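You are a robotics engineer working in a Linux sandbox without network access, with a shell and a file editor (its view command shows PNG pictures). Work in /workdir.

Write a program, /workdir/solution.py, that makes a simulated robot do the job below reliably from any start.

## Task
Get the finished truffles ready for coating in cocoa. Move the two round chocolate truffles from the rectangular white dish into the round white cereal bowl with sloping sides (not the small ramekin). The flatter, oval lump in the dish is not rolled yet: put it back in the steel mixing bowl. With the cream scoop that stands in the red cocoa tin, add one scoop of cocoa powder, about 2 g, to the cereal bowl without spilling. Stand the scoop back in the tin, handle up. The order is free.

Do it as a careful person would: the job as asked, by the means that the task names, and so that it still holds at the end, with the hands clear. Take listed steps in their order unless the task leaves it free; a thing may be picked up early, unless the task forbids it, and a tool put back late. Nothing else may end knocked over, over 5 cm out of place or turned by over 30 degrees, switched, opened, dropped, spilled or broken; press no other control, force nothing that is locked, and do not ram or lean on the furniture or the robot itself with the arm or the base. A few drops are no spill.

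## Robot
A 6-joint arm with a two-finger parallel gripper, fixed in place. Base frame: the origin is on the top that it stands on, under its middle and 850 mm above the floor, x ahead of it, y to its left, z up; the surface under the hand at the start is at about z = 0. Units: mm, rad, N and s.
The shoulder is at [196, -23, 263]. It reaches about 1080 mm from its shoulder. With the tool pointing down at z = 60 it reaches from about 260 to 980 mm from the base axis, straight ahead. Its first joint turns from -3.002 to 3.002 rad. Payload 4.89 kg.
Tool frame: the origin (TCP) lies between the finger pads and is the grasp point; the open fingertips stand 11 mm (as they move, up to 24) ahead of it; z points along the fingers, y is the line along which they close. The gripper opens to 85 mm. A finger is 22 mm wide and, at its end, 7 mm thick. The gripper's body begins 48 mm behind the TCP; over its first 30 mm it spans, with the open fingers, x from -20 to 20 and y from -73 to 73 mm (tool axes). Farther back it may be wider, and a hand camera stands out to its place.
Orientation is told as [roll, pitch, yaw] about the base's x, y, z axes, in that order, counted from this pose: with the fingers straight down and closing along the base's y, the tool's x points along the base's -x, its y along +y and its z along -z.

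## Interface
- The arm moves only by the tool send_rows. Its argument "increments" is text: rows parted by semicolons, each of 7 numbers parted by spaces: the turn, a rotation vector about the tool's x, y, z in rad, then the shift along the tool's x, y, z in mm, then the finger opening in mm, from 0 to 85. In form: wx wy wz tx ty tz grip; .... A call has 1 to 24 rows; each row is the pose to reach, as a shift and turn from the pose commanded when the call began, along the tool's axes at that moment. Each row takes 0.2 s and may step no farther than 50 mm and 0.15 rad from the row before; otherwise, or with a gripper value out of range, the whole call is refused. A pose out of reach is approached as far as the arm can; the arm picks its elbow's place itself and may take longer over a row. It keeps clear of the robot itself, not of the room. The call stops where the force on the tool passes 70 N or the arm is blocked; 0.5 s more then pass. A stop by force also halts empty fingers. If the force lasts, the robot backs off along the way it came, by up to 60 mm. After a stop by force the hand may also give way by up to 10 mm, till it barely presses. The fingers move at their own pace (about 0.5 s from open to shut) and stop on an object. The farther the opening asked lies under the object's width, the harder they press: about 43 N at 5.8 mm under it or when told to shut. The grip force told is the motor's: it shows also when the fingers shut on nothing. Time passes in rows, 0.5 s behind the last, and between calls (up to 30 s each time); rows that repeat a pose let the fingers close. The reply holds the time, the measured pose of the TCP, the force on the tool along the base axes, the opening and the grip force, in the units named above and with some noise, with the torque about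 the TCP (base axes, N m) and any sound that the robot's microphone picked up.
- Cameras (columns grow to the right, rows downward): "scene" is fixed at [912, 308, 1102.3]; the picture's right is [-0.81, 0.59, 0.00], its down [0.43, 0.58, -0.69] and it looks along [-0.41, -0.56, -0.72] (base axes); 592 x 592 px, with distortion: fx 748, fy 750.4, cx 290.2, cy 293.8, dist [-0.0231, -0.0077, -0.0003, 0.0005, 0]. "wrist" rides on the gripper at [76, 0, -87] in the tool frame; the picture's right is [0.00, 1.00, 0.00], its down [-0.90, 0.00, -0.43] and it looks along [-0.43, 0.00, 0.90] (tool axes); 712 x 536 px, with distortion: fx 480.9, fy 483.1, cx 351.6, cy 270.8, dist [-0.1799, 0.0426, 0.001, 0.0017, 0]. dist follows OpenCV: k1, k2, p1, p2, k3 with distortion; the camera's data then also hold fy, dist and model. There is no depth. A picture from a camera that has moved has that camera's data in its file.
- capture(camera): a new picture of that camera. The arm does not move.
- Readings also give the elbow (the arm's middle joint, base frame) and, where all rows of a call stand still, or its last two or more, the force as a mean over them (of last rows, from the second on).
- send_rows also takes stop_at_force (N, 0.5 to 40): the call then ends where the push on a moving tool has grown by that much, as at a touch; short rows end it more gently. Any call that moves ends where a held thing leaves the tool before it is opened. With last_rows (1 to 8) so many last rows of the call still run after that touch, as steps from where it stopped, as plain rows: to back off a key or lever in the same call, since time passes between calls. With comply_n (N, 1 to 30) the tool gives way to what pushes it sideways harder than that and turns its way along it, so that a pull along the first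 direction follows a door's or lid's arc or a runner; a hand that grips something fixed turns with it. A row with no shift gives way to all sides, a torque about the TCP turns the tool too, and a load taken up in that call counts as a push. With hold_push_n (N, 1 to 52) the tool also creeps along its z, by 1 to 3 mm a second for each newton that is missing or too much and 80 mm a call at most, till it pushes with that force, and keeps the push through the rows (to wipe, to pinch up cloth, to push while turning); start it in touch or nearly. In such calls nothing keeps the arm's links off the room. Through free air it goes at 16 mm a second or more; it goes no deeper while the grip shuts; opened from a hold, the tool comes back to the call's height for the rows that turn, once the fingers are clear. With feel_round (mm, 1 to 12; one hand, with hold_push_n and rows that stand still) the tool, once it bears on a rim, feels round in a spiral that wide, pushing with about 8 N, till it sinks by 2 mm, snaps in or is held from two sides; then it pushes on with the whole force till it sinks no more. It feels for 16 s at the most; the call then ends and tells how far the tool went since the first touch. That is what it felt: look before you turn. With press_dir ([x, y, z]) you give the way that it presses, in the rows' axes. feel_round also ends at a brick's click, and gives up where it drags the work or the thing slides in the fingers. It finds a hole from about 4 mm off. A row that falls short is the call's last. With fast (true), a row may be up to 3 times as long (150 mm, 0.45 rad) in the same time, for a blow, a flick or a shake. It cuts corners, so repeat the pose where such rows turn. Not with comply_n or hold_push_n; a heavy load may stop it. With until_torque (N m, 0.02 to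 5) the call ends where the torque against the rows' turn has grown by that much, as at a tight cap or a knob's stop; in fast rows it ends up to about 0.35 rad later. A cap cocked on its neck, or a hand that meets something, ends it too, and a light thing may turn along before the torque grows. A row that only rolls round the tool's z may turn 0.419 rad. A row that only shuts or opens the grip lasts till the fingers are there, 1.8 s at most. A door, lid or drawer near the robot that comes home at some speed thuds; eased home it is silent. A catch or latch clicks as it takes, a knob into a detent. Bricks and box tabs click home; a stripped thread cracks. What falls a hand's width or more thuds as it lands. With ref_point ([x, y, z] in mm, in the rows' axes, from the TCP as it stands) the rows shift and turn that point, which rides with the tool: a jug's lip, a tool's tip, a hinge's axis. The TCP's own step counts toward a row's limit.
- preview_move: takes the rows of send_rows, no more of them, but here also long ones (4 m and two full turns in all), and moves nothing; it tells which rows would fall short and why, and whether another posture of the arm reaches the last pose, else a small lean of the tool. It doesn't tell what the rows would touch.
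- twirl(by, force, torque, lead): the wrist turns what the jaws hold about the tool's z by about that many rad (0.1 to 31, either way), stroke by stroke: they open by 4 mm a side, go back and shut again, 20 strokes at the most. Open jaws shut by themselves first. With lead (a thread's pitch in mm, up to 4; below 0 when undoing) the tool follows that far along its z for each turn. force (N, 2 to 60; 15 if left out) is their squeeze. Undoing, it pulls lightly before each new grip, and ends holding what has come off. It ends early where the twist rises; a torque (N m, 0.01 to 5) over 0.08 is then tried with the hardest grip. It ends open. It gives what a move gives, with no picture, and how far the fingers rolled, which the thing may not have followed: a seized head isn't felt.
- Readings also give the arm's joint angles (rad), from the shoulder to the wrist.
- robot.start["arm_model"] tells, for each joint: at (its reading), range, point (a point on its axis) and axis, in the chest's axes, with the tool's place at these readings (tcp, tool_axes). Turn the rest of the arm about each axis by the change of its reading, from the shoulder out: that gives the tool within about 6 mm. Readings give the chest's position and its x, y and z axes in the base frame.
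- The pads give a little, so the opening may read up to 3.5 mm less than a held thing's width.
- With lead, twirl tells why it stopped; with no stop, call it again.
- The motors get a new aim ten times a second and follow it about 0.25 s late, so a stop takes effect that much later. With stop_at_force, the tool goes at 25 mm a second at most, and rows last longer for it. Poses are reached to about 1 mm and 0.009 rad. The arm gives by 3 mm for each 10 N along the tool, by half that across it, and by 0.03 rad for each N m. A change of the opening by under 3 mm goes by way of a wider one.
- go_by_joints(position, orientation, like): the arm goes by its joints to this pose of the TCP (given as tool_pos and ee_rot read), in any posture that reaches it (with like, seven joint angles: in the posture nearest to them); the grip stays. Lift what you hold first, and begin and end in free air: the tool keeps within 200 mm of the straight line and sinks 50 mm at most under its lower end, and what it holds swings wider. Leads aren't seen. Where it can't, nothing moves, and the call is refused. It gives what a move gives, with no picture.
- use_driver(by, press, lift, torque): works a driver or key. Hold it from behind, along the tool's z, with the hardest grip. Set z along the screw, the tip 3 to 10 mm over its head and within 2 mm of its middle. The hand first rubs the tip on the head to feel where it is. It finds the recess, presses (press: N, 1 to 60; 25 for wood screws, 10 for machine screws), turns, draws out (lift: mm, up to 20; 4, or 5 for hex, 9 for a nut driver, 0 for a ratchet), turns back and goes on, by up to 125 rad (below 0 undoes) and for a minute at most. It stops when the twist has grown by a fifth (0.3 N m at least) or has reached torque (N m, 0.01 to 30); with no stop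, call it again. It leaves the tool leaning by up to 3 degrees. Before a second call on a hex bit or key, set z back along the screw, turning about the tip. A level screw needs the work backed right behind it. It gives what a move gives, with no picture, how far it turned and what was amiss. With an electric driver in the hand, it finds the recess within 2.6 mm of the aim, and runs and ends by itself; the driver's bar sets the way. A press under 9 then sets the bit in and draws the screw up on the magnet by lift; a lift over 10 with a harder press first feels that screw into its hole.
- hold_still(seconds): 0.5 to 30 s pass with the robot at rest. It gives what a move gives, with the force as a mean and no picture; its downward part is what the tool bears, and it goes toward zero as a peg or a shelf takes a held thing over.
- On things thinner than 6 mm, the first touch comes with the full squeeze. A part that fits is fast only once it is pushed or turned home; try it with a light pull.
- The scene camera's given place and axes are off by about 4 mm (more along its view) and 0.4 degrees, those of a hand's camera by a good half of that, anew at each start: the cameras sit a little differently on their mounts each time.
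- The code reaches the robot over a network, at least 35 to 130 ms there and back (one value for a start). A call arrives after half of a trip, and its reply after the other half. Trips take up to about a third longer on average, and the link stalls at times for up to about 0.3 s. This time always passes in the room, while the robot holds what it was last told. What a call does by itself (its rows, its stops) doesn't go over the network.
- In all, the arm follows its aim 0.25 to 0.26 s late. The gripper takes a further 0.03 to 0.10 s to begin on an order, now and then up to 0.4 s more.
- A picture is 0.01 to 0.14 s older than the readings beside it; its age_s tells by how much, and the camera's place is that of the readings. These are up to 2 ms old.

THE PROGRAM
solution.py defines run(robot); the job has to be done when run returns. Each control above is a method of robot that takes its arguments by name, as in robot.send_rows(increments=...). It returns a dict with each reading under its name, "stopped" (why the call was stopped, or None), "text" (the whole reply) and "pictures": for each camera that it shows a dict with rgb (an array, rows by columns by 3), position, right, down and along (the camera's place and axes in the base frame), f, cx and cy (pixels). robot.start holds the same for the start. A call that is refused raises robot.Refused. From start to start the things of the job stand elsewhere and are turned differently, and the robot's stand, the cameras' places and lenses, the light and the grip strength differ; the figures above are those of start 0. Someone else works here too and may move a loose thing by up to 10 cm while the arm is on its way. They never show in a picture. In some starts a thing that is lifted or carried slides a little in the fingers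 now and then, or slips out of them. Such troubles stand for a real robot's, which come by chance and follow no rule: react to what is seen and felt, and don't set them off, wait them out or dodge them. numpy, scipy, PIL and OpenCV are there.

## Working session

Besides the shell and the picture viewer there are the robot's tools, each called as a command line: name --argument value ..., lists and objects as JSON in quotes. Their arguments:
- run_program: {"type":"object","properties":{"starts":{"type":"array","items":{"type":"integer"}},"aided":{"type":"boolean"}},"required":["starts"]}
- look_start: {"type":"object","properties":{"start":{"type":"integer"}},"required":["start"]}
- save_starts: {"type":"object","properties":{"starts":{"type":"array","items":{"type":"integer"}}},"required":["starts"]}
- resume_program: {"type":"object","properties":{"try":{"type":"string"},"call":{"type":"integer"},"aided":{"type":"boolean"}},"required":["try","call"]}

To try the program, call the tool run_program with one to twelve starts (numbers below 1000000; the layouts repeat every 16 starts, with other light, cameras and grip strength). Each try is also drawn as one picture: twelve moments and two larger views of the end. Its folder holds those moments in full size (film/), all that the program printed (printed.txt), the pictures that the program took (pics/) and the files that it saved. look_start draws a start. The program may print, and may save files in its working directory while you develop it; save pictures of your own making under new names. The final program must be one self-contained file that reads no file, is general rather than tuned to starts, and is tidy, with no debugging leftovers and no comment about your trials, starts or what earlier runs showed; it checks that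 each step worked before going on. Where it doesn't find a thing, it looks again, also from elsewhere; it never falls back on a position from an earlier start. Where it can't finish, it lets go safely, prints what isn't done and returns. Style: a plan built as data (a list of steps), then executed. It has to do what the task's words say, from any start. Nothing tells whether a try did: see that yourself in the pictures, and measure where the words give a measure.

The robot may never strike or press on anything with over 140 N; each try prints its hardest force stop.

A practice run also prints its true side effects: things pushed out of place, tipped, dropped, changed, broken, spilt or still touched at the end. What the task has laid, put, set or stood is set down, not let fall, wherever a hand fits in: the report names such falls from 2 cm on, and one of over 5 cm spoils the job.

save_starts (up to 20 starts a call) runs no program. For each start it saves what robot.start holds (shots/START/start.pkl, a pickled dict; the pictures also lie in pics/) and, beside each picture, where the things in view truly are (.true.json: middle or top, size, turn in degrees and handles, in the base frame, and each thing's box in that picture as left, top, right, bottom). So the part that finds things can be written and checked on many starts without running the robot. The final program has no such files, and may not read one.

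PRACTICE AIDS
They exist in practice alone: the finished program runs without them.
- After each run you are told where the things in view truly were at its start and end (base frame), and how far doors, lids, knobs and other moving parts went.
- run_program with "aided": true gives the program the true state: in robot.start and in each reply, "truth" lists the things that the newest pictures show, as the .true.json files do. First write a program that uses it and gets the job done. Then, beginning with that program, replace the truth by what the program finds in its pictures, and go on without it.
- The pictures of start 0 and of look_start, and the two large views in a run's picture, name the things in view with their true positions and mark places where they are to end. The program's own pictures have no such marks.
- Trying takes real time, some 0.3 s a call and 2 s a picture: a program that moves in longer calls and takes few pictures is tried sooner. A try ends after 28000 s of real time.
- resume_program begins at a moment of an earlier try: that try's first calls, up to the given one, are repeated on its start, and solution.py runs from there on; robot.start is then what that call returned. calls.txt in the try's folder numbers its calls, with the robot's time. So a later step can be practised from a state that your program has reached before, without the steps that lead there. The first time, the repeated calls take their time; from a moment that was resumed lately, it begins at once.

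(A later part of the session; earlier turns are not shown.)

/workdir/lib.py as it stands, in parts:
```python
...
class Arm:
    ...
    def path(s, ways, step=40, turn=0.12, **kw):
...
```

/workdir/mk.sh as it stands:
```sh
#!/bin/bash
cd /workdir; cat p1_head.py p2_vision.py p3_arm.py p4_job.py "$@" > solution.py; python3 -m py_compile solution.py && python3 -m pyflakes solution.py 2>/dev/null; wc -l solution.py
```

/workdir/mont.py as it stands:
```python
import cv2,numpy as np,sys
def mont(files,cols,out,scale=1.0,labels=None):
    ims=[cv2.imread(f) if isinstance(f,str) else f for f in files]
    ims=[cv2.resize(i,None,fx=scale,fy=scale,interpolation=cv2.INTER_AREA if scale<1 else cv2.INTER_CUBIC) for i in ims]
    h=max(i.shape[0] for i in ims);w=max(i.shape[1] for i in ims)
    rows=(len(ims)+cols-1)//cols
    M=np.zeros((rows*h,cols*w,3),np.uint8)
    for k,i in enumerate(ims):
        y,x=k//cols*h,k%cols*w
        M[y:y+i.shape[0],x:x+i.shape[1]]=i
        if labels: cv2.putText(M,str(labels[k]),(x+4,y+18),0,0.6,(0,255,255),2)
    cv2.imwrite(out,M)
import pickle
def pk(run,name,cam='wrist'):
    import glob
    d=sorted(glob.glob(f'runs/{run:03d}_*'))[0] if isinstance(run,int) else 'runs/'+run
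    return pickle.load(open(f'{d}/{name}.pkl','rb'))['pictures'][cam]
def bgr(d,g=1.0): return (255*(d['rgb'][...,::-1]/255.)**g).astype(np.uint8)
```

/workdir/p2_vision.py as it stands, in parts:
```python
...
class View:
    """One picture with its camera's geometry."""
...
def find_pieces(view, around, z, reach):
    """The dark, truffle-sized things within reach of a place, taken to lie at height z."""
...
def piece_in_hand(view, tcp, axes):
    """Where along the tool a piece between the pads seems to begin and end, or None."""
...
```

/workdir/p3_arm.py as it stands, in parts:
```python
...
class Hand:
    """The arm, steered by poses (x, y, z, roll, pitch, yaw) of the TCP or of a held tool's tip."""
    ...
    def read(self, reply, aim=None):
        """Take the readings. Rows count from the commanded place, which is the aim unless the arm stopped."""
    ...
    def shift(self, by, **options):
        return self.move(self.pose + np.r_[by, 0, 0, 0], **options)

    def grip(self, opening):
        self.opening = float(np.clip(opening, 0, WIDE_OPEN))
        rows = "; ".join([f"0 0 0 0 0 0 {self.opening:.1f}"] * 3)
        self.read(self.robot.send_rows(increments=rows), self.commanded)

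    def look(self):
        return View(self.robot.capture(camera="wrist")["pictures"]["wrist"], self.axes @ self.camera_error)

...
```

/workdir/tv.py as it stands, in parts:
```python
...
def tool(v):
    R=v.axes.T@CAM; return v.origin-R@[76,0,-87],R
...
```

run_program --starts '[1000,1001,1002,1003,1004,1005,1006,1007,1008,1009,1010,1011]'

```text
start 1000: the program ran to its end; ended at 266 s after 164 calls; force stops 0; side effects: none; picture: runs/044_start1000/film.png
truly, at the start (base frame, mm): chocolate truffle middle [688.0, -538.0, 20.0]; cereal bowl middle [612.0, -327.0, 34.0], turned -156.0 degrees; chocolate truffle middle [683.0, -588.0, 21.0]; truffle mix lump middle [633.0, -636.0, 16.0]; steel mixing bowl middle [247.0, -613.0, 55.0], turned 6.0 degrees; cream scoop middle [507.0, -150.0, 96.0], turned 180.0 degrees; red cocoa tin middle [530.0, -150.0, 74.0], turned -90.0 degrees; cocoa tin top [530.0, -150.0, 4.0], turned -90.0 degrees; wooden spatula middle [366.0, -249.0, 85.0], turned 10.0 degrees; food processor bowl middle [333.0, -261.0, 73.0], turned -155.0 degrees; sponge middle [330.0, 0.0, 16.0]
truly, at the end (base frame, mm): chocolate truffle middle [607.0, -311.0, 23.0]; cereal bowl middle [612.0, -327.0, 34.0], turned -155.0 degrees; chocolate truffle middle [623.0, -346.0, 24.0]; truffle mix lump middle [237.0, -614.0, 37.0]; steel mixing bowl middle [247.0, -613.0, 55.0], turned 6.0 degrees; cream scoop middle [508.0, -148.0, 99.0], turned 177.0 degrees; red cocoa tin middle [530.0, -150.0, 74.0], turned -90.0 degrees; cocoa tin top [530.0, -150.0, 4.0], turned -90.0 degrees; wooden spatula middle [366.0, -249.0, 85.0], turned 10.0 degrees; food processor bowl middle [333.0, -261.0, 73.0], turned -155.0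 degrees; sponge middle [330.0, 0.0, 16.0]
All done.

start 1001: the program ran to its end; ended at 277 s after 180 calls; force stops 0; side effects: none; picture: runs/044_start1001/film.png
truly, at the start (base frame, mm): chocolate truffle middle [688.0, -488.0, 20.0]; cereal bowl middle [635.0, -264.0, 34.0], turned -164.0 degrees; chocolate truffle middle [683.0, -538.0, 21.0]; truffle mix lump middle [633.0, -586.0, 16.0]; steel mixing bowl middle [320.0, -583.0, 55.0], turned 89.0 degrees; cream scoop middle [507.0, -100.0, 96.0], turned 180.0 degrees; red cocoa tin middle [530.0, -100.0, 74.0], turned -90.0 degrees; wooden spatula middle [366.0, -199.0, 85.0], turned 10.0 degrees; food processor bowl middle [333.0, -211.0, 73.0], turned -155.0 degrees
truly, at the end (base frame, mm): chocolate truffle middle [665.0, -331.0, 23.0]; cereal bowl middle [670.0, -348.0, 34.0], turned -164.0 degrees; chocolate truffle middle [676.0, -363.0, 24.0]; truffle mix lump middle [315.0, -576.0, 40.0]; steel mixing bowl middle [320.0, -583.0, 55.0], turned 89.0 degrees; cream scoop middle [508.0, -100.0, 99.0], turned -180.0 degrees; red cocoa tin middle [530.0, -100.0, 74.0], turned -90.0 degrees; wooden spatula middle [366.0, -199.0, 85.0], turned 10.0 degrees; food processor bowl middle [333.0, -211.0, 73.0], turned -155.0 degrees
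move the first truffle to the cereal bowl: the piece is not in the fingers
All done.

start 1002: the program ran to its end; ended at 265 s after 174 calls; force stops 0; side effects: none; picture: runs/044_start1002/film.png
truly, at the start (base frame, mm): chocolate truffle middle [688.0, -537.0, 20.0]; cereal bowl middle [615.0, -355.0, 34.0], turned 13.0 degrees; chocolate truffle middle [683.0, -587.0, 21.0]; truffle mix lump middle [633.0, -636.0, 16.0]; steel mixing bowl middle [283.0, -599.0, 55.0], turned 97.0 degrees; cream scoop middle [507.0, -150.0, 96.0], turned 180.0 degrees; red cocoa tin middle [530.0, -150.0, 74.0], turned -90.0 degrees; wooden spatula middle [367.0, -249.0, 85.0], turned 10.0 degrees; food processor bowl middle [333.0, -261.0, 73.0], turned -155.0 degrees
truly, at the end (base frame, mm): chocolate truffle middle [619.0, -373.0, 24.0]; cereal bowl middle [615.0, -355.0, 34.0], turned 13.0 degrees; chocolate truffle middle [614.0, -338.0, 24.0]; truffle mix lump middle [282.0, -610.0, 38.0]; steel mixing bowl middle [283.0, -599.0, 55.0], turned 97.0 degrees; cream scoop middle [508.0, -149.0, 99.0], turned 179.0 degrees; red cocoa tin middle [530.0, -150.0, 74.0], turned -90.0 degrees; wooden spatula middle [367.0, -249.0, 85.0], turned 10.0 degrees; food processor bowl middle [333.0, -261.0, 73.0], turned -155.0 degrees
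move the second truffle to the cereal bowl: the piece is not in the fingers
All done.

start 1003: the program ran to its end; ended at 247 s after 152 calls; force stops 0; side effects: none; picture: runs/044_start1003/film.png
truly, at the start (base frame, mm): chocolate truffle middle [688.0, -437.0, 20.0]; cereal bowl middle [667.0, -243.0, 34.0], turned 84.0 degrees; chocolate truffle middle [683.0, -487.0, 21.0]; truffle mix lump middle [633.0, -536.0, 16.0]; steel mixing bowl middle [285.0, -509.0, 55.0], turned -75.0 degrees; cream scoop middle [507.0, -50.0, 96.0], turned 180.0 degrees; red cocoa tin middle [530.0, -50.0, 74.0], turned -90.0 degrees; wooden spatula middle [367.0, -149.0, 85.0], turned 10.0 degrees; food processor bowl middle [333.0, -161.0, 73.0], turned -155.0 degrees; chocolate truffle mix middle [288.0, -510.0, 17.0]
truly, at the end (base frame, mm): chocolate truffle middle [662.0, -226.0, 23.0]; cereal bowl middle [667.0, -243.0, 34.0], turned 84.0 degrees; chocolate truffle middle [671.0, -260.0, 24.0]; truffle mix lump middle [283.0, -507.0, 39.0]; steel mixing bowl middle [285.0, -509.0, 55.0], turned -75.0 degrees; cream scoop middle [508.0, -51.0, 98.0], turned 180.0 degrees; red cocoa tin middle [530.0, -50.0, 74.0], turned -90.0 degrees; wooden spatula middle [367.0, -149.0, 85.0], turned 10.0 degrees; food processor bowl middle [333.0, -161.0, 73.0], turned -155.0 degrees; chocolate truffle mix middle [288.0, -510.0, 16.0]
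All done.

start 1004: the program ran to its end; ended at 254 s after 163 calls; force stops 0; side effects: none; picture: runs/044_start1004/film.png
truly, at the start (base frame, mm): chocolate truffle middle [688.0, -487.0, 20.0]; cereal bowl middle [587.0, -306.0, 34.0], turned -104.0 degrees; chocolate truffle middle [683.0, -537.0, 21.0]; truffle mix lump middle [633.0, -586.0, 16.0]; steel mixing bowl middle [298.0, -585.0, 55.0], turned -70.0 degrees; cream scoop middle [507.0, -100.0, 96.0], turned 180.0 degrees; red cocoa tin middle [530.0, -100.0, 74.0], turned -90.0 degrees; wooden spatula middle [367.0, -199.0, 85.0], turned 10.0 degrees; food processor bowl middle [333.0, -211.0, 73.0], turned -155.0 degrees
truly, at the end (base frame, mm): chocolate truffle middle [581.0, -288.0, 23.0]; cereal bowl middle [587.0, -306.0, 34.0], turned -104.0 degrees; chocolate truffle middle [592.0, -321.0, 24.0]; truffle mix lump middle [301.0, -588.0, 40.0]; steel mixing bowl middle [298.0, -585.0, 55.0], turned -70.0 degrees; cream scoop middle [508.0, -100.0, 99.0], turned -178.0 degrees; red cocoa tin middle [530.0, -100.0, 74.0], turned -90.0 degrees; wooden spatula middle [367.0, -199.0, 85.0], turned 10.0 degrees; food processor bowl middle [333.0, -211.0, 73.0], turned -155.0 degrees
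All done.

start 1005: the program ran to its end; ended at 256 s after 161 calls; force stops 0; side effects: none; picture: runs/044_start1005/film.png
truly, at the start (base frame, mm): chocolate truffle middle [688.0, -487.0, 20.0]; cereal bowl middle [597.0, -264.0, 34.0], turned 133.0 degrees; chocolate truffle middle [683.0, -537.0, 21.0]; truffle mix lump middle [633.0, -586.0, 16.0]; steel mixing bowl middle [313.0, -552.0, 55.0], turned -67.0 degrees; cream scoop middle [507.0, -100.0, 96.0], turned 180.0 degrees; red cocoa tin middle [530.0, -100.0, 74.0], turned -90.0 degrees; chocolate truffle mix middle [316.0, -553.0, 17.0]; wooden spatula middle [367.0, -199.0, 85.0], turned 10.0 degrees; food processor bowl middle [333.0, -211.0, 73.0], turned -155.0 degrees
truly, at the end (base frame, mm): chocolate truffle middle [602.0, -278.0, 23.0]; cereal bowl middle [597.0, -264.0, 34.0], turned 133.0 degrees; chocolate truffle middle [589.0, -247.0, 24.0]; truffle mix lump middle [309.0, -548.0, 41.0]; steel mixing bowl middle [313.0, -552.0, 55.0], turned -67.0 degrees; cream scoop middle [507.0, -103.0, 98.0], turned -178.0 degrees; red cocoa tin middle [529.0, -100.0, 74.0], turned -90.0 degrees; chocolate truffle mix middle [316.0, -553.0, 16.0]; wooden spatula middle [367.0, -199.0, 85.0], turned 10.0 degrees; food processor bowl middle [333.0, -211.0, 73.0], turned -155.0 degrees
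All done.

start 1006: the program ran to its end; ended at 230 s after 145 calls; force stops 0; side effects: none; picture: runs/044_start1006/film.png
truly, at the start (base frame, mm): chocolate truffle middle [688.0, -487.0, 20.0]; cereal bowl middle [571.0, -263.0, 34.0], turned 99.0 degrees; chocolate truffle middle [683.0, -537.0, 21.0]; truffle mix lump middle [633.0, -586.0, 16.0]; steel mixing bowl middle [316.0, -599.0, 55.0], turned -101.0 degrees; cream scoop middle [507.0, -100.0, 96.0], turned 180.0 degrees; red cocoa tin middle [530.0, -100.0, 74.0], turned -90.0 degrees; wooden spatula middle [367.0, -199.0, 85.0], turned 10.0 degrees; food processor bowl middle [333.0, -211.0, 73.0], turned -155.0 degrees
truly, at the end (base frame, mm): chocolate truffle middle [567.0, -247.0, 23.0]; cereal bowl middle [571.0, -263.0, 34.0], turned 99.0 degrees; chocolate truffle middle [576.0, -285.0, 24.0]; truffle mix lump middle [321.0, -609.0, 38.0]; steel mixing bowl middle [316.0, -599.0, 55.0], turned -101.0 degrees; cream scoop middle [508.0, -101.0, 98.0], turned -180.0 degrees; red cocoa tin middle [530.0, -100.0, 74.0], turned -90.0 degrees; wooden spatula middle [367.0, -199.0, 85.0], turned 10.0 degrees; food processor bowl middle [333.0, -211.0, 73.0], turned -155.0 degrees
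All done.

start 1007: the program ran to its end; ended at 262 s after 164 calls; force stops 0; side effects: none; picture: runs/044_start1007/film.png
truly, at the start (base frame, mm): chocolate truffle middle [688.0, -487.0, 20.0]; cereal bowl middle [647.0, -324.0, 34.0], turned -80.0 degrees; chocolate truffle middle [683.0, -537.0, 21.0]; truffle mix lump middle [633.0, -586.0, 16.0]; steel mixing bowl middle [165.0, -553.0, 55.0], turned 97.0 degrees; cream scoop middle [507.0, -100.0, 96.0], turned 180.0 degrees; red cocoa tin middle [530.0, -100.0, 74.0], turned -90.0 degrees; cocoa tin top [530.0, -100.0, 4.0], turned -90.0 degrees; wooden spatula middle [367.0, -199.0, 85.0], turned 10.0 degrees
truly, at the end (base frame, mm): chocolate truffle middle [641.0, -308.0, 23.0]; cereal bowl middle [647.0, -324.0, 34.0], turned -80.0 degrees; chocolate truffle middle [653.0, -341.0, 24.0]; truffle mix lump middle [167.0, -560.0, 38.0]; steel mixing bowl middle [165.0, -553.0, 55.0], turned 97.0 degrees; cream scoop middle [506.0, -99.0, 98.0], turned -176.0 degrees; red cocoa tin middle [529.0, -100.0, 74.0], turned -89.0 degrees; cocoa tin top [529.0, -100.0, 4.0], turned -89.0 degrees; wooden spatula middle [367.0, -199.0, 85.0], turned 10.0 degrees
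All done.

start 1008: the program ran to its end; ended at 256 s after 159 calls; force stops 0; side effects: none; picture: runs/044_start1008/film.png
truly, at the start (base frame, mm): chocolate truffle middle [688.0, -538.0, 20.0]; cereal bowl middle [636.0, -379.0, 34.0], turned 5.0 degrees; chocolate truffle middle [683.0, -588.0, 21.0]; truffle mix lump middle [633.0, -636.0, 16.0]; steel mixing bowl middle [248.0, -574.0, 55.0], turned 80.0 degrees; cream scoop middle [507.0, -150.0, 96.0], turned 180.0 degrees; red cocoa tin middle [530.0, -150.0, 74.0], turned -90.0 degrees; cocoa tin top [530.0, -150.0, 4.0], turned -90.0 degrees; sponge middle [330.0, 0.0, 16.0]; wooden spatula middle [366.0, -249.0, 85.0], turned 10.0 degrees; food processor bowl middle [333.0, -261.0, 73.0], turned -155.0 degrees; teaspoon middle [190.0, 0.0, 7.0], turned -75.0 degrees; ramekin middle [220.0, 160.0, 23.0], turned -90.0 degrees
truly, at the end (base frame, mm): chocolate truffle middle [641.0, -394.0, 23.0]; cereal bowl middle [636.0, -379.0, 34.0], turned 5.0 degrees; chocolate truffle middle [632.0, -361.0, 24.0]; truffle mix lump middle [247.0, -577.0, 39.0]; steel mixing bowl middle [248.0, -574.0, 55.0], turned 80.0 degrees; cream scoop middle [507.0, -150.0, 98.0], turned 180.0 degrees; red cocoa tin middle [530.0, -150.0, 74.0], turned -90.0 degrees; cocoa tin top [530.0, -150.0, 4.0], turned -90.0 degrees; sponge middle [330.0, 0.0, 16.0]; wooden spatula middle [366.0, -249.0, 85.0], turned 10.0 degrees; food processor bowl middle [333.0, -261.0, 73.0], turned -155.0 degrees; teaspoon middle [190.0, 0.0, 7.0], turned -75.0 degrees; ramekin middle [220.0, 160.0, 23.0], turned -90.0 degrees
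All done.

start 1009: the program ran to its end; ended at 234 s after 148 calls; force stops 0; side effects: none; picture: runs/044_start1009/film.png
truly, at the start (base frame, mm): chocolate truffle middle [688.0, -537.0, 20.0]; cereal bowl middle [686.0, -288.0, 34.0], turned -8.0 degrees; chocolate truffle middle [683.0, -587.0, 21.0]; truffle mix lump middle [633.0, -636.0, 16.0]; steel mixing bowl middle [280.0, -658.0, 55.0], turned 179.0 degrees; cream scoop middle [507.0, -150.0, 96.0], turned 180.0 degrees; red cocoa tin middle [530.0, -150.0, 74.0], turned -90.0 degrees; cocoa tin top [530.0, -150.0, 4.0], turned -90.0 degrees; wooden spatula middle [367.0, -249.0, 85.0], turned 10.0 degrees; food processor bowl middle [333.0, -261.0, 73.0], turned -155.0 degrees; chocolate truffle mix middle [278.0, -661.0, 17.0]
truly, at the end (base frame, mm): chocolate truffle middle [692.0, -305.0, 23.0]; cereal bowl middle [686.0, -288.0, 34.0], turned -8.0 degrees; chocolate truffle middle [679.0, -272.0, 24.0]; truffle mix lump middle [278.0, -657.0, 39.0]; steel mixing bowl middle [280.0, -658.0, 55.0], turned 179.0 degrees; cream scoop middle [509.0, -148.0, 99.0], turned 177.0 degrees; red cocoa tin middle [530.0, -150.0, 74.0], turned -90.0 degrees; cocoa tin top [530.0, -150.0, 4.0], turned -90.0 degrees; wooden spatula middle [367.0, -249.0, 85.0], turned 10.0 degrees; food processor bowl middle [333.0, -261.0, 73.0], turned -155.0 degrees; chocolate truffle mix middle [278.0, -661.0, 16.0]
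All done.

start 1010: the program ran to its end; ended at 255 s after 161 calls; force stops 0; side effects: none; picture: runs/044_start1010/film.png
truly, at the start (base frame, mm): chocolate truffle middle [688.0, -488.0, 20.0]; cereal bowl middle [628.0, -304.0, 34.0], turned -97.0 degrees; chocolate truffle middle [683.0, -538.0, 21.0]; truffle mix lump middle [633.0, -586.0, 16.0]; steel mixing bowl middle [151.0, -516.0, 55.0], turned 85.0 degrees; cream scoop middle [507.0, -100.0, 96.0], turned 180.0 degrees; red cocoa tin middle [530.0, -100.0, 74.0], turned -90.0 degrees; chocolate truffle mix middle [148.0, -514.0, 17.0]
truly, at the end (base frame, mm): chocolate truffle middle [620.0, -287.0, 23.0]; cereal bowl middle [628.0, -304.0, 34.0], turned -97.0 degrees; chocolate truffle middle [632.0, -319.0, 24.0]; truffle mix lump middle [151.0, -526.0, 38.0]; steel mixing bowl middle [151.0, -516.0, 55.0], turned 85.0 degrees; cream scoop middle [508.0, -103.0, 98.0], turned -178.0 degrees; red cocoa tin middle [530.0, -100.0, 74.0], turned -90.0 degrees; chocolate truffle mix middle [148.0, -514.0, 16.0]
All done.

start 1011: the program ran to its end; ended at 274 s after 170 calls; force stops 0; side effects: none; picture: runs/044_start1011/film.png
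truly, at the start (base frame, mm): chocolate truffle middle [688.0, -537.0, 20.0]; cereal bowl middle [684.0, -234.0, 34.0], turned -177.0 degrees; chocolate truffle middle [683.0, -587.0, 21.0]; truffle mix lump middle [633.0, -636.0, 16.0]; steel mixing bowl middle [342.0, -577.0, 55.0], turned 94.0 degrees; cream scoop middle [507.0, -150.0, 96.0], turned 180.0 degrees; red cocoa tin middle [530.0, -150.0, 74.0], turned -90.0 degrees; wooden spatula middle [367.0, -249.0, 85.0], turned 10.0 degrees; food processor bowl middle [333.0, -261.0, 73.0], turned -155.0 degrees; sponge middle [330.0, 0.0, 16.0]; teaspoon middle [190.0, 0.0, 7.0], turned -75.0 degrees
truly, at the end (base frame, mm): chocolate truffle middle [695.0, -249.0, 24.0]; cereal bowl middle [685.0, -233.0, 34.0], turned -177.0 degrees; chocolate truffle middle [679.0, -218.0, 24.0]; truffle mix lump middle [341.0, -587.0, 37.0]; steel mixing bowl middle [342.0, -577.0, 55.0], turned 94.0 degrees; cream scoop middle [507.0, -153.0, 99.0], turned -178.0 degrees; red cocoa tin middle [530.0, -150.0, 74.0], turned -90.0 degrees; wooden spatula middle [367.0, -249.0, 85.0], turned 10.0 degrees; food processor bowl middle [333.0, -261.0, 73.0], turned -155.0 degrees; sponge middle [330.0, 0.0, 16.0]; teaspoon middle [190.0, 0.0, 7.0], turned -75.0 degrees
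move the first truffle to the cereal bowl: the piece is not in the fingers
All done.
```

```bash
cd /workdir && cat > t55.py <<'E'
from tv import *
from mont import mont
def views(r):
    out=[]
    for f in sorted(glob.glob(f'runs/{r}/pics/*_wrist.png'))[1:]:
        d=json.load(open(f[:-4]+'.json')); d['rgb']=cv2.imread(f)[...,::-1]; v=View(d); v.tcp,v.R=tool(v); v.n=os.path.basename(f)[:3]; out.append(v)
    return out
if __name__=='__main__':
  for r in sys.argv[1:]:
    V=views(r); print(r)
    for i,v in enumerate(V[:42]): print(' ',i,v.n,v.tcp.round(),piece_in_hand(v,v.tcp,v.R))
E
python3 t55.py 044_start1001 | head -30; sed -n 30,75p runs/044_start1001/calls.txt | tr '\n' ';'
```

```text
044_start1001
  0 002 [ 630. -283.  197.] None
  1 005 [ 637. -259.  217.] None
  2 010 [ 631. -269.  219.] None
  3 012 [ 631. -560.  300.] None
  4 015 [ 634. -584.  134.] None
  5 018 [ 634. -585.   63.] None
  6 021 [ 634. -584.   28.] [-13.  58.]
  7 024 [ 634. -584.  114.] [-12.  61.]
  8 027 [ 306. -596.  268.] [-11.  61.]
  9 029 [ 319. -579.  160.] [-13.  61.]
  10 038 [ 320. -581.  268.] None
  11 040 [ 638. -549.  300.] None
  12 043 [ 684. -536.  136.] None
  13 046 [ 684. -537.   65.] None
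  14 049 [ 685. -537.   31.] [-11.  52.]
  15 052 [ 683. -537.  115.] None
  16 056 [ 684. -538.  130.] None
  17 059 [ 637. -548.  301.] None
  18 062 [ 692. -484.  134.] None
  19 065 [ 690. -488.   64.] [-20.  61.]
  20 068 [ 690. -487.   31.] [-30.  53.]
  21 071 [ 689. -489.  115.] [-11.  48.]
  22 074 [ 649. -294.  128.] [-11.  49.]
  23 076 [ 622. -228.  360.] [-11.  48.]
  24 078 [ 660. -310.  359.] [-11.  48.]
  25 081 [ 668. -331.  124.] [-11.  48.]
  26 083 [ 664. -330.   88.] [-11.  48.]
  27 092 [ 673. -356.  199.] None
  28 094 [ 637. -548.  300.] None
30 50.5 s capture;31 53.0 s send_rows;32 53.1 s capture;33 55.4 s send_rows;34 55.4 s capture;35 56.6 s send_rows;36 59.1 s send_rows;37 59.2 s capture;38 61.5 s send_rows;39 61.6 s capture;40 63.2 s send_rows;41 65.3 s send_rows;42 65.4 s capture;43 66.6 s send_rows;44 68.0 s send_rows;45 68.0 s capture;46 69.4 s send_rows;47 71.3 s send_rows;48 71.4 s capture;49 74.1 s send_rows;50 74.1 s capture;51 75.3 s send_rows;52 77.9 s send_rows;53 77.9 s capture;54 80.3 s send_rows;55 80.3 s capture;56 81.7 s send_rows;57 83.9 s send_rows;58 83.9 s capture;59 86.3 s send_rows;60 86.3 s capture;61 89.1 s send_rows;62 89.1 s capture;63 90.9 s send_rows;64 91.0 s capture;65 94.0 s send_rows;66 94.1 s capture;67 96.6 s send_rows;68 96.7 s capture;69 99.8 s send_rows;70 101.0 s send_rows;71 102.9 s send_rows;72 104.3 s send_rows;73 105.6 s send_rows;74 107.0 s send_rows;75 107.0 s capture;
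```

```bash
cd /workdir && cat > t56.py <<'E'
from t55 import *
o=[];lab=[]
for r in sys.argv[1:]:
    V=views(r)
    for i in range(1,len(V)-2):
        v=V[i]
        if V[i-1].tcp[2]<40 and 100<v.tcp[2]<125 and piece_in_hand(v,v.tcp,v.R) is None:
            for w in V[i-1:i+3]: o.append(im(w)[60:500,100:620].copy()); lab.append(f'{r[9:]} {w.n} z{w.tcp[2]:.0f}')
mont(o,4,'v/a.png',0.7,lab)
E
python3 t56.py 044_start1001 044_start1002 044_start1011
```

```text
(no output)
```

View /workdir/v/a.png

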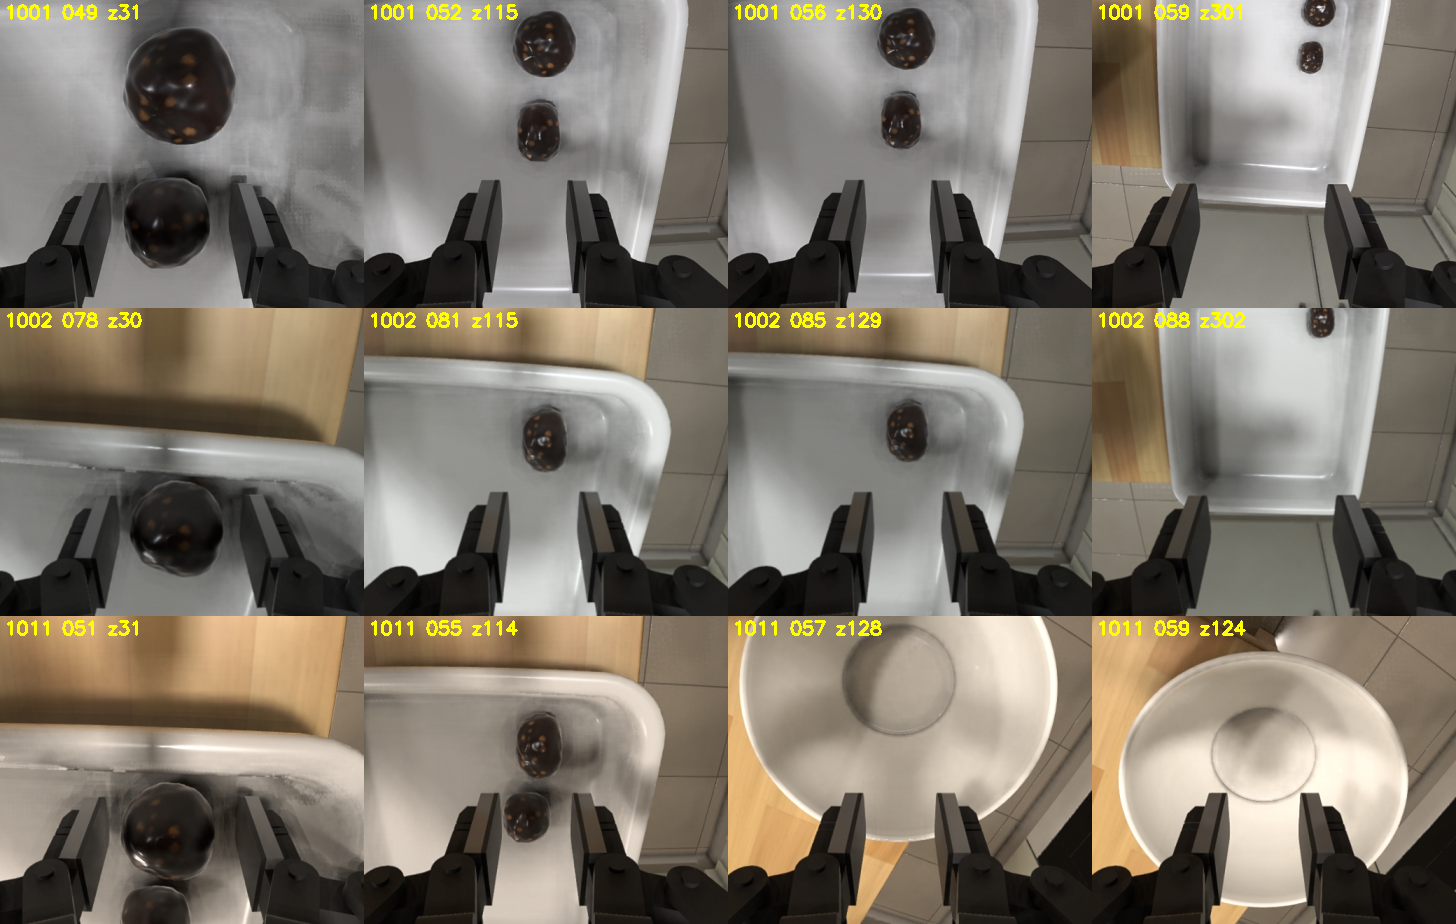

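```bash
cd /workdir && paste <(head -45 runs/043_start334/calls.txt) <(head -45 runs/044_start1006/calls.txt) | column -t; grep -c capture runs/043_start334/calls.txt runs/044_start1006/calls.txt; wc -l runs/043_start334/calls.txt runs/044_start1006/calls.txt; cat dev_grip2.py; cat grips.py
```

```text
runs/043_start334/calls.txt:53
runs/044_start1006/calls.txt:51
 151 runs/043_start334/calls.txt
 145 runs/044_start1006/calls.txt
 296 total

def _rows(h, ws, wiggle=False):
    rows = [f'0 0 0 {0.3*(-1)**i if wiggle else 0} 0 0 {w:.1f}' for i, w in enumerate(ws)] + [f'0 0 0 0 0 0 {ws[-1]:.1f}'] * 2
    h.opening = ws[-1]; r = h.robot.send_rows(increments='; '.join(rows)); h.read(r, h.commanded); return r
def _exp(job):
    h = job.hand; out = []
    p = job.robot.start['pictures']['scene']; case = _KEYS['%.1f_%.1f' % (p['f'], p['cx'])] - 200
    pieces = sorted(job.pieces_in(DISH), key=lambda p: p.elongation)[:2]; n = case
    for p in pieces:
        xy = p.xy; yaw = -70
        try:
            for k in range(10):
                n += 1; mode = n % 4; h.opening = 50
                job.travel(pose(at(xy, 134), yaw)); p = find_pieces(h.look(), xy, 20, 25)[0]; xy = p.xy
                if out and k: out[-1]['after'] = p.across(out[-1]['yaw'])
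                if k: yaw = -70 + wrap(2 * (p.angle + 90 + 70)) / 2
                w = p.across(yaw); cmd = min(w, 34) - 4
                h.move(pose(at(xy, 70), yaw)); h.move(pose(at(xy, 31), yaw), stride=10)
                if mode == 2: h.grip(w + 3)
                t = h.robot.hold_still(seconds=0.5)['clock']
                def go(xs):
                    h.opening = cmd; r = h.robot.send_rows(increments='; '.join(f'0 0 0 0 0 {x} {cmd:.1f}' for x in xs)); h.read(r); return r
                if mode in (0, 2): r = go([0])
                if mode == 1: r = go([-3])
                if mode == 3: r = go([-1.2, -2.4, -3.6, -6, -9, -12])
                h.move(pose(at(xy, 44), yaw), stride=6); w2 = h.width; g2 = h.robot.hold_still(seconds=0.5)['gripper_force']
                held = piece_in_hand(h.look(), h.tcp, h.axes); h.move(pose(at(xy, 31), yaw), stride=6); h.grip(46)
                out.append(dict(mode=mode, k=k, yaw=yaw, w=w, cmd=cmd, got=r['width'], gf=r['gripper_force'], dt=r['clock'] - t, stop=bool(r['stopped']), w2=w2, g2=g2, e=None if held is None else list(map(float, held))))
                h.move(pose(at(xy, 134), yaw), stride=30)
            out[-1]['after'] = find_pieces(h.look(), xy, 20, 25)[0].across(yaw)
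        except (IndexError, Trouble): h.grip(50); h.shift(max(134 - h.tcp[2], 1) * Z)
        json.dump(out, open('g.json', 'w'))
PLAN = PLAN[:3] + [Step('exp', _exp, attempts=1)]
import glob,re,sys,numpy as np
num=lambda s:np.array(re.findall(r'-?\d+\.?\d*',s),float)
for d in sorted(sum([glob.glob(f'runs/{a}_start*') for a in sys.argv[1:]],[])):
    L=open(d+'/log.txt').read().split('\n'); out=[]; last=None; pw=None;pt=0
    for i,l in enumerate(L):
        if 'find_pieces (' in l: last=l
        m=re.match(r'(\d+) (\S+) \[(.*?)\] .* w (\S+) (\S+) F',l)
        if m:
            w=float(m[4]); z=num(m[3])[2]; t=float(m[2])
            if pw and pw-w>8 and z<45:
                p=re.search(r'(\S+)x(\S+) a',last); out.append(f'{p[1]}x{p[2]}>{l.split(" c ")[-1].split()[0]}:{w}({m[5]},{t-pt:.1f}s)')
            pw=w;pt=t
    b=[L[i+1] for i,l in enumerate(L[:-1]) if 'find_vessel cereal' in l and L[i+1].count('(')==2]
    print(d[5:],*out,'|',re.findall(r'(\S+x\S+) a',b[-1]) if b else '')bash: column: command not found
```

```bash
cd /workdir && cp solution.py v/solution_044.py && cat > dev_short.py <<'E'

PLAN = PLAN[:5]
E
./mk.sh dev.py dev_short.py; for s in 043_start334 044_start1006; do awk '{printf "%s:%s ", $2, substr($4,1,1)}' runs/$s/calls.txt | cut -c1-700; echo; done
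```

```text
1183 solution.py
10.3:s 10.3:c 15.4:s 15.4:c 20.8:s 22.6:s 22.6:c 25.2:s 25.3:c 28.6:s 28.6:c 30.0:s 32.5:s 32.6:c 34.9:s 35.0:c 36.5:s 38.7:s 38.7:c 42.5:s 42.5:c 44.3:s 44.4:c 49.7:s 51.0:s 53.0:s 54.3:s 55.7:s 57.2:s 57.3:c 59.9:s 59.9:c 63.3:s 63.4:c 64.5:s 67.2:s 67.2:c 69.6:s 69.7:c 71.0:s 73.2:s 73.2:c 76.0:s 76.0:c 77.7:s 77.7:c 80.3:s 80.3:c 83.5:s 84.9:s 86.8:s 88.2:s 89.5:s 90.9:s 90.9:c 94.3:s 94.4:c 98.4:s 98.4:c 99.6:s 102.2:s 102.2:c 104.7:s 104.7:c 106.1:s 108.2:s 108.3:c 110.9:s 110.9:c 112.2:s 112.3:c 114.9:s 114.9:c 118.1:s 119.7:s 121.4:s 122.8:s 124.1:s 125.5:s 125.5:c 127.7:s 127.7:c 130.6:s 130.6:c 135.1:s 135.1:c 139.2:s 139.2:c 145.0:s 145.0:c 149.0:s 150.5:s 155.5:s 156.8:s 156.9:c 

5.2:s 5.2:c 10.2:s 10.3:c 15.7:s 17.6:s 17.7:c 20.3:s 20.3:c 22.5:s 22.5:c 23.8:s 26.3:s 26.4:c 28.8:s 28.8:c 30.2:s 32.3:s 32.4:c 36.2:s 36.2:c 38.0:s 38.1:c 43.5:s 44.5:s 45.8:s 47.8:s 49.2:s 50.5:s 52.1:s 52.1:c 54.8:s 54.8:c 57.5:s 57.5:c 58.8:s 61.4:s 61.4:c 63.8:s 63.9:c 65.2:s 67.4:s 67.5:c 70.0:s 70.1:c 71.6:s 71.6:c 74.2:s 74.2:c 77.4:s 78.8:s 80.7:s 82.1:s 83.5:s 84.8:s 84.9:c 87.8:s 87.9:c 91.6:s 91.7:c 92.9:s 95.5:s 95.5:c 97.9:s 98.0:c 99.7:s 101.9:s 101.9:c 104.7:s 104.8:c 106.0:s 106.1:c 108.7:s 108.9:c 112.0:s 113.4:s 115.3:s 116.7:s 118.1:s 119.4:s 119.5:c 120.8:s 120.8:c 123.6:s 123.7:c 127.3:s 127.3:c 130.3:s 130.4:c 134.8:s 134.8:c 138.8:s 140.4:s 145.3:s 146.7:s 146.8:c 
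```

run_program --starts '[1001,1002,1011]'

```text
start 1001: the program ran to its end; ended at 120 s after 81 calls; force stops 0; side effects: none; picture: runs/045_start1001/film.png
truly, at the start (base frame, mm): chocolate truffle middle [688.0, -488.0, 20.0]; cereal bowl middle [635.0, -264.0, 34.0], turned -164.0 degrees; chocolate truffle middle [683.0, -538.0, 21.0]; truffle mix lump middle [633.0, -586.0, 16.0]; steel mixing bowl middle [320.0, -583.0, 55.0], turned 89.0 degrees; cream scoop middle [507.0, -100.0, 96.0], turned 180.0 degrees; red cocoa tin middle [530.0, -100.0, 74.0], turned -90.0 degrees; wooden spatula middle [366.0, -199.0, 85.0], turned 10.0 degrees; food processor bowl middle [333.0, -211.0, 73.0], turned -155.0 degrees
truly, at the end (base frame, mm): chocolate truffle middle [638.0, -243.0, 23.0]; cereal bowl middle [637.0, -262.0, 34.0], turned -167.0 degrees; chocolate truffle middle [636.0, -276.0, 24.0]; truffle mix lump middle [319.0, -590.0, 38.0]; steel mixing bowl middle [320.0, -583.0, 55.0], turned 89.0 degrees; cream scoop middle [507.0, -100.0, 96.0], turned 180.0 degrees; red cocoa tin middle [530.0, -100.0, 74.0], turned -90.0 degrees; wooden spatula middle [366.0, -199.0, 85.0], turned 10.0 degrees; food processor bowl middle [333.0, -211.0, 73.0], turned -155.0 degrees; white ceramic dish middle [637.0, -574.0, 26.0], turned -92.0 degrees
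All done.

start 1002: the program ran to its end; ended at 116 s after 81 calls; force stops 0; side effects: none; picture: runs/045_start1002/film.png
truly, at the start (base frame, mm): chocolate truffle middle [688.0, -537.0, 20.0]; cereal bowl middle [615.0, -355.0, 34.0], turned 13.0 degrees; chocolate truffle middle [683.0, -587.0, 21.0]; truffle mix lump middle [633.0, -636.0, 16.0]; steel mixing bowl middle [283.0, -599.0, 55.0], turned 97.0 degrees; cream scoop middle [507.0, -150.0, 96.0], turned 180.0 degrees; red cocoa tin middle [530.0, -150.0, 74.0], turned -90.0 degrees; wooden spatula middle [367.0, -249.0, 85.0], turned 10.0 degrees; food processor bowl middle [333.0, -261.0, 73.0], turned -155.0 degrees
truly, at the end (base frame, mm): chocolate truffle middle [617.0, -374.0, 23.0]; cereal bowl middle [615.0, -355.0, 34.0], turned 13.0 degrees; chocolate truffle middle [613.0, -339.0, 24.0]; steel mixing bowl middle [283.0, -599.0, 55.0], turned 97.0 degrees; cream scoop middle [507.0, -150.0, 96.0], turned 180.0 degrees; red cocoa tin middle [530.0, -150.0, 74.0], turned -90.0 degrees; wooden spatula middle [367.0, -249.0, 85.0], turned 10.0 degrees; white ceramic dish middle [637.0, -624.0, 26.0], turned -91.0 degrees; food processor bowl middle [333.0, -261.0, 73.0], turned -155.0 degrees
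All done.

start 1011: the program ran to its end; ended at 129 s after 82 calls; force stops 0; side effects: none; picture: runs/045_start1011/film.png
truly, at the start (base frame, mm): chocolate truffle middle [688.0, -537.0, 20.0]; cereal bowl middle [684.0, -234.0, 34.0], turned -177.0 degrees; chocolate truffle middle [683.0, -587.0, 21.0]; truffle mix lump middle [633.0, -636.0, 16.0]; steel mixing bowl middle [342.0, -577.0, 55.0], turned 94.0 degrees; cream scoop middle [507.0, -150.0, 96.0], turned 180.0 degrees; red cocoa tin middle [530.0, -150.0, 74.0], turned -90.0 degrees; wooden spatula middle [367.0, -249.0, 85.0], turned 10.0 degrees; food processor bowl middle [333.0, -261.0, 73.0], turned -155.0 degrees; sponge middle [330.0, 0.0, 16.0]; teaspoon middle [190.0, 0.0, 7.0], turned -75.0 degrees
truly, at the end (base frame, mm): chocolate truffle middle [693.0, -249.0, 23.0]; cereal bowl middle [684.0, -234.0, 34.0], turned -176.0 degrees; chocolate truffle middle [677.0, -219.0, 24.0]; steel mixing bowl middle [342.0, -577.0, 55.0], turned 94.0 degrees; cream scoop middle [507.0, -150.0, 96.0], turned 180.0 degrees; red cocoa tin middle [530.0, -150.0, 74.0], turned -90.0 degrees; wooden spatula middle [367.0, -249.0, 85.0], turned 10.0 degrees; food processor bowl middle [333.0, -261.0, 73.0], turned -155.0 degrees; white ceramic dish middle [637.0, -624.0, 26.0], turned -91.0 degrees
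All done.
```

```bash
cd /workdir && cat > dev_show.py <<'E'

def run(robot):
    print(robot.start["text"][:420].replace("\n", " | "))
    r = robot.capture(camera="wrist")
    v = View(r["pictures"]["wrist"])
    print(r["width"], r["gripper_force"])
E
./mk.sh dev_show.py; sed -n 36,46p runs/044_start1001/calls.txt | tr '\n' ';'; echo; sed -n 60,72p runs/044_start1002/calls.txt | tr '\n' ';'; echo;  sed -n 36,48p runs/044_start1011/calls.txt | tr '\n' ';'
```

```text
1145 solution.py
36 59.1 s send_rows;37 59.2 s capture;38 61.5 s send_rows;39 61.6 s capture;40 63.2 s send_rows;41 65.3 s send_rows;42 65.4 s capture;43 66.6 s send_rows;44 68.0 s send_rows;45 68.0 s capture;46 69.4 s send_rows;
60 89.4 s send_rows;61 92.0 s send_rows;62 92.0 s capture;63 94.4 s send_rows;64 94.5 s capture;65 96.1 s send_rows;66 98.2 s send_rows;67 98.3 s capture;68 99.5 s send_rows;69 100.8 s send_rows;70 100.9 s capture;71 102.2 s send_rows;72 104.5 s send_rows;
36 60.8 s send_rows;37 63.4 s send_rows;38 63.5 s capture;39 66.0 s send_rows;40 66.2 s capture;41 67.8 s send_rows;42 70.0 s send_rows;43 70.1 s capture;44 73.2 s send_rows;45 73.2 s capture;46 74.9 s send_rows;47 75.0 s capture;48 76.2 s send_rows;
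```

resume_program --try "044_start1001" --call 40

```text
start 1001: the program crashed; ended at 63 s after 1 calls; force stops 0; side effects: truffle is still touched; picture: runs/046_start1001/film.png
truly, at the start (base frame, mm): chocolate truffle middle [688.0, -488.0, 20.0]; cereal bowl middle [635.0, -264.0, 34.0], turned -164.0 degrees; chocolate truffle middle [683.0, -538.0, 21.0]; truffle mix lump middle [633.0, -586.0, 16.0]; steel mixing bowl middle [320.0, -583.0, 55.0], turned 89.0 degrees; cream scoop middle [507.0, -100.0, 96.0], turned 180.0 degrees; red cocoa tin middle [530.0, -100.0, 74.0], turned -90.0 degrees; wooden spatula middle [366.0, -199.0, 85.0], turned 10.0 degrees; food processor bowl middle [333.0, -211.0, 73.0], turned -155.0 degrees
truly, at the end (base frame, mm): chocolate truffle middle [688.0, -488.0, 20.0]; cereal bowl middle [635.0, -264.0, 34.0], turned -164.0 degrees; chocolate truffle middle [685.0, -538.0, 21.0]; truffle mix lump middle [315.0, -576.0, 40.0]; steel mixing bowl middle [320.0, -583.0, 55.0], turned 89.0 degrees; cream scoop middle [507.0, -100.0, 96.0], turned 180.0 degrees; red cocoa tin middle [530.0, -100.0, 74.0], turned -90.0 degrees; white ceramic dish middle [637.0, -574.0, 26.0], turned -92.0 degrees; chocolate truffle mix middle [317.0, -581.0, 16.0]
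clock: 63.2 | tool_pos: [684.0, -536.5, 30.5] | ee_rot: [0.005, 0.002, -1.593] | force: [0.4, -0.2, -0.2] | mean force: [-0.09, -0.07, 0.15] | wrist_torque: [0.02, 0.02, 0.01] | width: 25.9 | gripper_force: 0.1 | joint angles: [-0.874, 1.066, 0.0, 1.03, 2.098, 1.566, 0.719] | elbow: [304.0, -283.6, 471.0] | joints allow a turn about the tool's z of: [2.269, -3.665] | chest position: [-0.0, 0.0, 263.1] | chest axes: [[1.0, 0.0, 0.0], [0.0, 1
Traceback (most recent call last):
  File "solution.py", line 1145, in run
    print(r["width"], r["gripper_force"])
          ~^^^^^^^^^
KeyError: 'width'
```

```bash
cd /workdir && cat > t57.py <<'E'
import json,glob,numpy as np
G=[dict(g,run=f[9:17]) for f in sorted(glob.glob('runs/041_*/g.json')) for g in json.load(open(f)) if 'after' in g]
for m in range(4):
    g=[x for x in G if x['mode']==m]
    d=np.array([x['after']-x['cmd'] for x in g]); e=np.array([x['got']-x['cmd'] for x in g]); t=np.array([x['dt'] for x in g])
    print(m,len(g),'after-cmd',np.sort(d)[:7].round(1),'mean %.1f'%d.mean(),'| got-cmd',np.sort(e)[:5].round(1),'mean %.1f'%e.mean(),'| dt',np.percentile(t,[0,50,90,100]).round(1),'lost',sum(x['e'] is None for x in g))
G=json.load(open(sorted(glob.glob('runs/040_*/g.json'))[0])); print(G[:2]); print(open('dev_air.py').read())
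E
python3 t57.py; python3 grips.py 042 | cut -c1-125
```

```text
0 50 after-cmd [-5.6 -1.9 -1.1 -1.  -0.9 -0.6 -0.5] mean 0.9 | got-cmd [-2.  -2.  -1.8 -1.7 -1.7] mean -0.0 | dt [0.9 1.  1.2 1.3] lost 0
1 51 after-cmd [-6.2 -1.3 -0.9 -0.7 -0.5 -0.4 -0.4] mean 1.1 | got-cmd [-2.5 -2.1 -2.1 -1.9 -1.7] mean -0.1 | dt [0.8 1.2 1.3 1.3] lost 0
2 51 after-cmd [-2.1 -1.1 -0.9 -0.5 -0.4 -0.1 -0.1] mean 1.1 | got-cmd [-2.6 -2.2 -2.1 -1.8 -1.6] mean -0.1 | dt [0.8 1.  1.2 5.6] lost 0
3 50 after-cmd [-2.3 -1.4 -1.2 -0.8 -0.5 -0.5 -0.3] mean 1.1 | got-cmd [-2.  -1.9 -1.5 -0.6 -0.5] mean 0.0 | dt [1.7 1.8 1.8 1.8] lost 0
[{'mode': 0, 'w0': 46, 'got0': 46.3, 'cmd': 28.04728649880103, 'got': 28.6, 'gf': 0.1, 'dt': 1.0000000000000002, 'w2': 28.6}, {'mode': 1, 'w0': 46, 'got0': 46.2, 'cmd': 29.801854785303743, 'got': 30.4, 'gf': 0.1, 'dt': 4.299999999999999, 'w2': 30.4}]

import json
def run(robot):
    out = []; rng = np.random.default_rng(1)
    def go(rows):
        r = robot.send_rows(increments='; '.join(f'0 0 0 {x} 0 0 {w:.2f}' for x, w in rows)); return r
    t = 0; sign = 1
    for k in range(150):
        mode = k % 5; cmd = rng.uniform(26, 30)
        w0 = rng.uniform(34, 85) if mode == 2 else rng.uniform(3.2, 8) + cmd if mode == 3 else 46
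        r0 = go([(0, w0)] * 2)
        if mode == 0: r = go([(0, cmd)])
        if mode == 1: r = go([(0, cmd + max(i, 0)) for i in range(12, -3, -1)])
        if mode == 2: sign = -sign; r = go([(5 * sign, cmd)])
        if mode == 3: r = go([(0, cmd)])
        if mode == 4: sign = -sign; r = go([(sign * (13 - i) * 1.5, cmd + i) for i in range(12, -1, -1)])
        r2 = robot.hold_still(seconds=0.5)
        out.append(dict(mode=mode, w0=w0, got0=r0['width'], cmd=cmd, got=r['width'], gf=r['gripper_force'], dt=r['clock'] - r0['clock'], w2=r2['width']))
        if k < 5: open('text.txt', 'a').write(r['text'] + '\n\n')
    json.dump(out, open('g.json', 'w'))

042_start312 43.7x29.6>24.6:24.3(1.2,1.5s) 32.5x31.6>27.8:27.6(1.4,1.5s) 31.9x31.0>27.9:27.9(1.3,1.5s) | ['31.9x29.4', '34.1x
042_start313 44.0x30.0>25.0:23.8(1.5,1.7s) 31.8x30.8>26.8:25.5(1.7,1.7s) 33.2x32.1>28.2:28.7(0.9,1.5s) | ['33.0x29.7', '34.2x
042_start314 44.3x29.9>24.9:22.3(2.5,2.0s) 33.2x31.8>27.9:26.9(1.1,1.6s) 35.0x31.0>27.0:27.5(1.6,1.5s) | ['32.5x30.2', '37.5x
042_start315 44.1x30.0>25.1:25.6(1.8,1.4s) 33.1x31.6>27.6:28.5(1.5,1.4s) 32.3x30.2>27.9:28.5(1.0,1.4s) | ['35.1x32.7', '32.0x
042_start316 44.1x30.0>25.0:24.4(1.4,1.8s) 33.2x31.8>27.8:28.4(1.5,1.6s) 32.2x31.4>28.2:28.1(0.6,6.2s) | ['35.0x32.8', '32.0x
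042_start317 44.2x30.1>25.1:25.8(1.2,1.6s) 32.3x30.5>26.8:26.9(0.8,1.6s) 32.6x32.3>28.3:28.5(1.1,1.6s) | ['34.7x31.3', '32.7x
042_start318 43.7x29.8>24.8:23.5(1.6,1.6s) 33.1x31.5>27.6:27.8(1.0,1.5s) 31.6x30.8>27.6:27.0(0.9,1.7s) | ['36.9x32.3', '31.9x
042_start319 43.9x29.9>24.9:25.6(1.1,1.5s) 33.1x31.8>27.8:26.1(2.0,1.7s) 31.7x31.1>27.7:27.2(1.2,1.7s) | ['32.3x29.6', '36.3x
042_start320 44.2x30.1>25.1:25.5(1.0,1.7s) 33.2x31.9>28.0:27.9(1.4,1.5s) 31.7x31.2>27.7:28.3(0.8,1.5s) | ['36.4x33.8', '33.2x
042_start321 44.4x30.0>25.0:23.3(1.6,1.7s) 33.8x31.8>27.9:28.5(1.3,1.5s) 34.5x31.0>27.1:27.5(1.2,1.6s) | ['33.4x31.8', '33.8x
042_start322 44.3x30.0>25.0:23.0(2.3,1.7s) 33.2x31.9>28.0:28.3(0.9,1.5s) 32.4x31.0>28.3:28.7(1.1,1.5s) | ['32.4x30.9', '36.6x
042_start323 43.9x30.1>25.1:25.4(1.3,1.6s) 33.0x31.6>27.7:27.6(1.3,1.6s) 32.1x30.8>28.1:28.5(0.7,1.5s) | ['31.9x30.5', '37.5x
```

```bash
cd /workdir && cat > dev_show.py <<'E'
import time
def run(robot):
    r = robot.hold_still(seconds=0.5)
    class R: pass
    robot.start.update(r); h = Hand(robot); h.opening = h.width; t = r["clock"]
    print('w0', h.width)
    r = robot.send_rows(increments="; ".join(["0 0 0 0 0 0 27"] * 3)); h.read(r); print(r["width"], r["gripper_force"], round(r["clock"] - t, 2), r["stopped"])
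    xy = h.tcp[:2].copy(); h.grip(45); h.shift(100 * Z)
    print([(round(p.length, 1), round(p.width, 1)) for p in find_pieces(h.look(), xy, 20, 20)])
E
./mk.sh dev_show.py
```

```text
1148 solution.py
```

resume_program --try "044_start1001" --call 39

```text
start 1001: the program ran to its end; ended at 67 s after 5 calls; force stops 0; side effects: none; picture: runs/047_start1001/film.png
truly, at the start (base frame, mm): chocolate truffle middle [688.0, -488.0, 20.0]; cereal bowl middle [635.0, -264.0, 34.0], turned -164.0 degrees; chocolate truffle middle [683.0, -538.0, 21.0]; truffle mix lump middle [633.0, -586.0, 16.0]; steel mixing bowl middle [320.0, -583.0, 55.0], turned 89.0 degrees; cream scoop middle [507.0, -100.0, 96.0], turned 180.0 degrees; red cocoa tin middle [530.0, -100.0, 74.0], turned -90.0 degrees; wooden spatula middle [366.0, -199.0, 85.0], turned 10.0 degrees; food processor bowl middle [333.0, -211.0, 73.0], turned -155.0 degrees
truly, at the end (base frame, mm): chocolate truffle middle [688.0, -488.0, 20.0]; cereal bowl middle [635.0, -264.0, 34.0], turned -164.0 degrees; chocolate truffle middle [684.0, -538.0, 21.0]; truffle mix lump middle [315.0, -576.0, 40.0]; steel mixing bowl middle [320.0, -583.0, 55.0], turned 89.0 degrees; cream scoop middle [507.0, -100.0, 96.0], turned 180.0 degrees; red cocoa tin middle [530.0, -100.0, 74.0], turned -90.0 degrees; white ceramic dish middle [637.0, -574.0, 26.0], turned -92.0 degrees; chocolate truffle mix middle [317.0, -581.0, 16.0]
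w0 46.9
25.2 1.3 1.5 None
[(np.float64(35.6), np.float64(27.0))]
```

```bash
cd /workdir && cat > dev_show.py <<'E'

def run(robot):
    r = robot.send_rows(increments="; ".join(["0 0 0 0 0 0 26.9"] * 3)); print(r["width"], r["gripper_force"], r["clock"], r["stopped"])
    robot.start.update(r); h = Hand(robot)
    xy = h.tcp[:2].copy(); h.grip(45); h.shift(100 * Z)
    print([(round(p.length, 1), round(p.width, 1)) for p in find_pieces(h.look(), xy, 20, 20)])
E
./mk.sh dev_show.py; grep -n -A1 "find_pieces" runs/045_start1001/log.txt | sed -n 7,12p | cut -c1-200
```

```text
1145 solution.py
59:    find_pieces ([ 683.9 -537.8] 32.8x31.1 a74 s0.27) ([ 689.5 -487.6] 34.3x32.7 a64 s0.40)
60-34 57.1 [690.3, -489.3, 134.7] [  0.1  -0.1 -95.4] c 48.9 w 50.1 0.0 F [0.1, -0.6, -0.2] rows 8  
--
62:    find_pieces ([ 689.  -488.3] 32.6x31.9 a49 s0.27)
63-36 58.4 [689.4, -488.6, 102.9] [  0.    0.  -95.9] c 48.9 w 50.1 0.0 F [0.0, -0.4, -0.4] rows 3  
--
```

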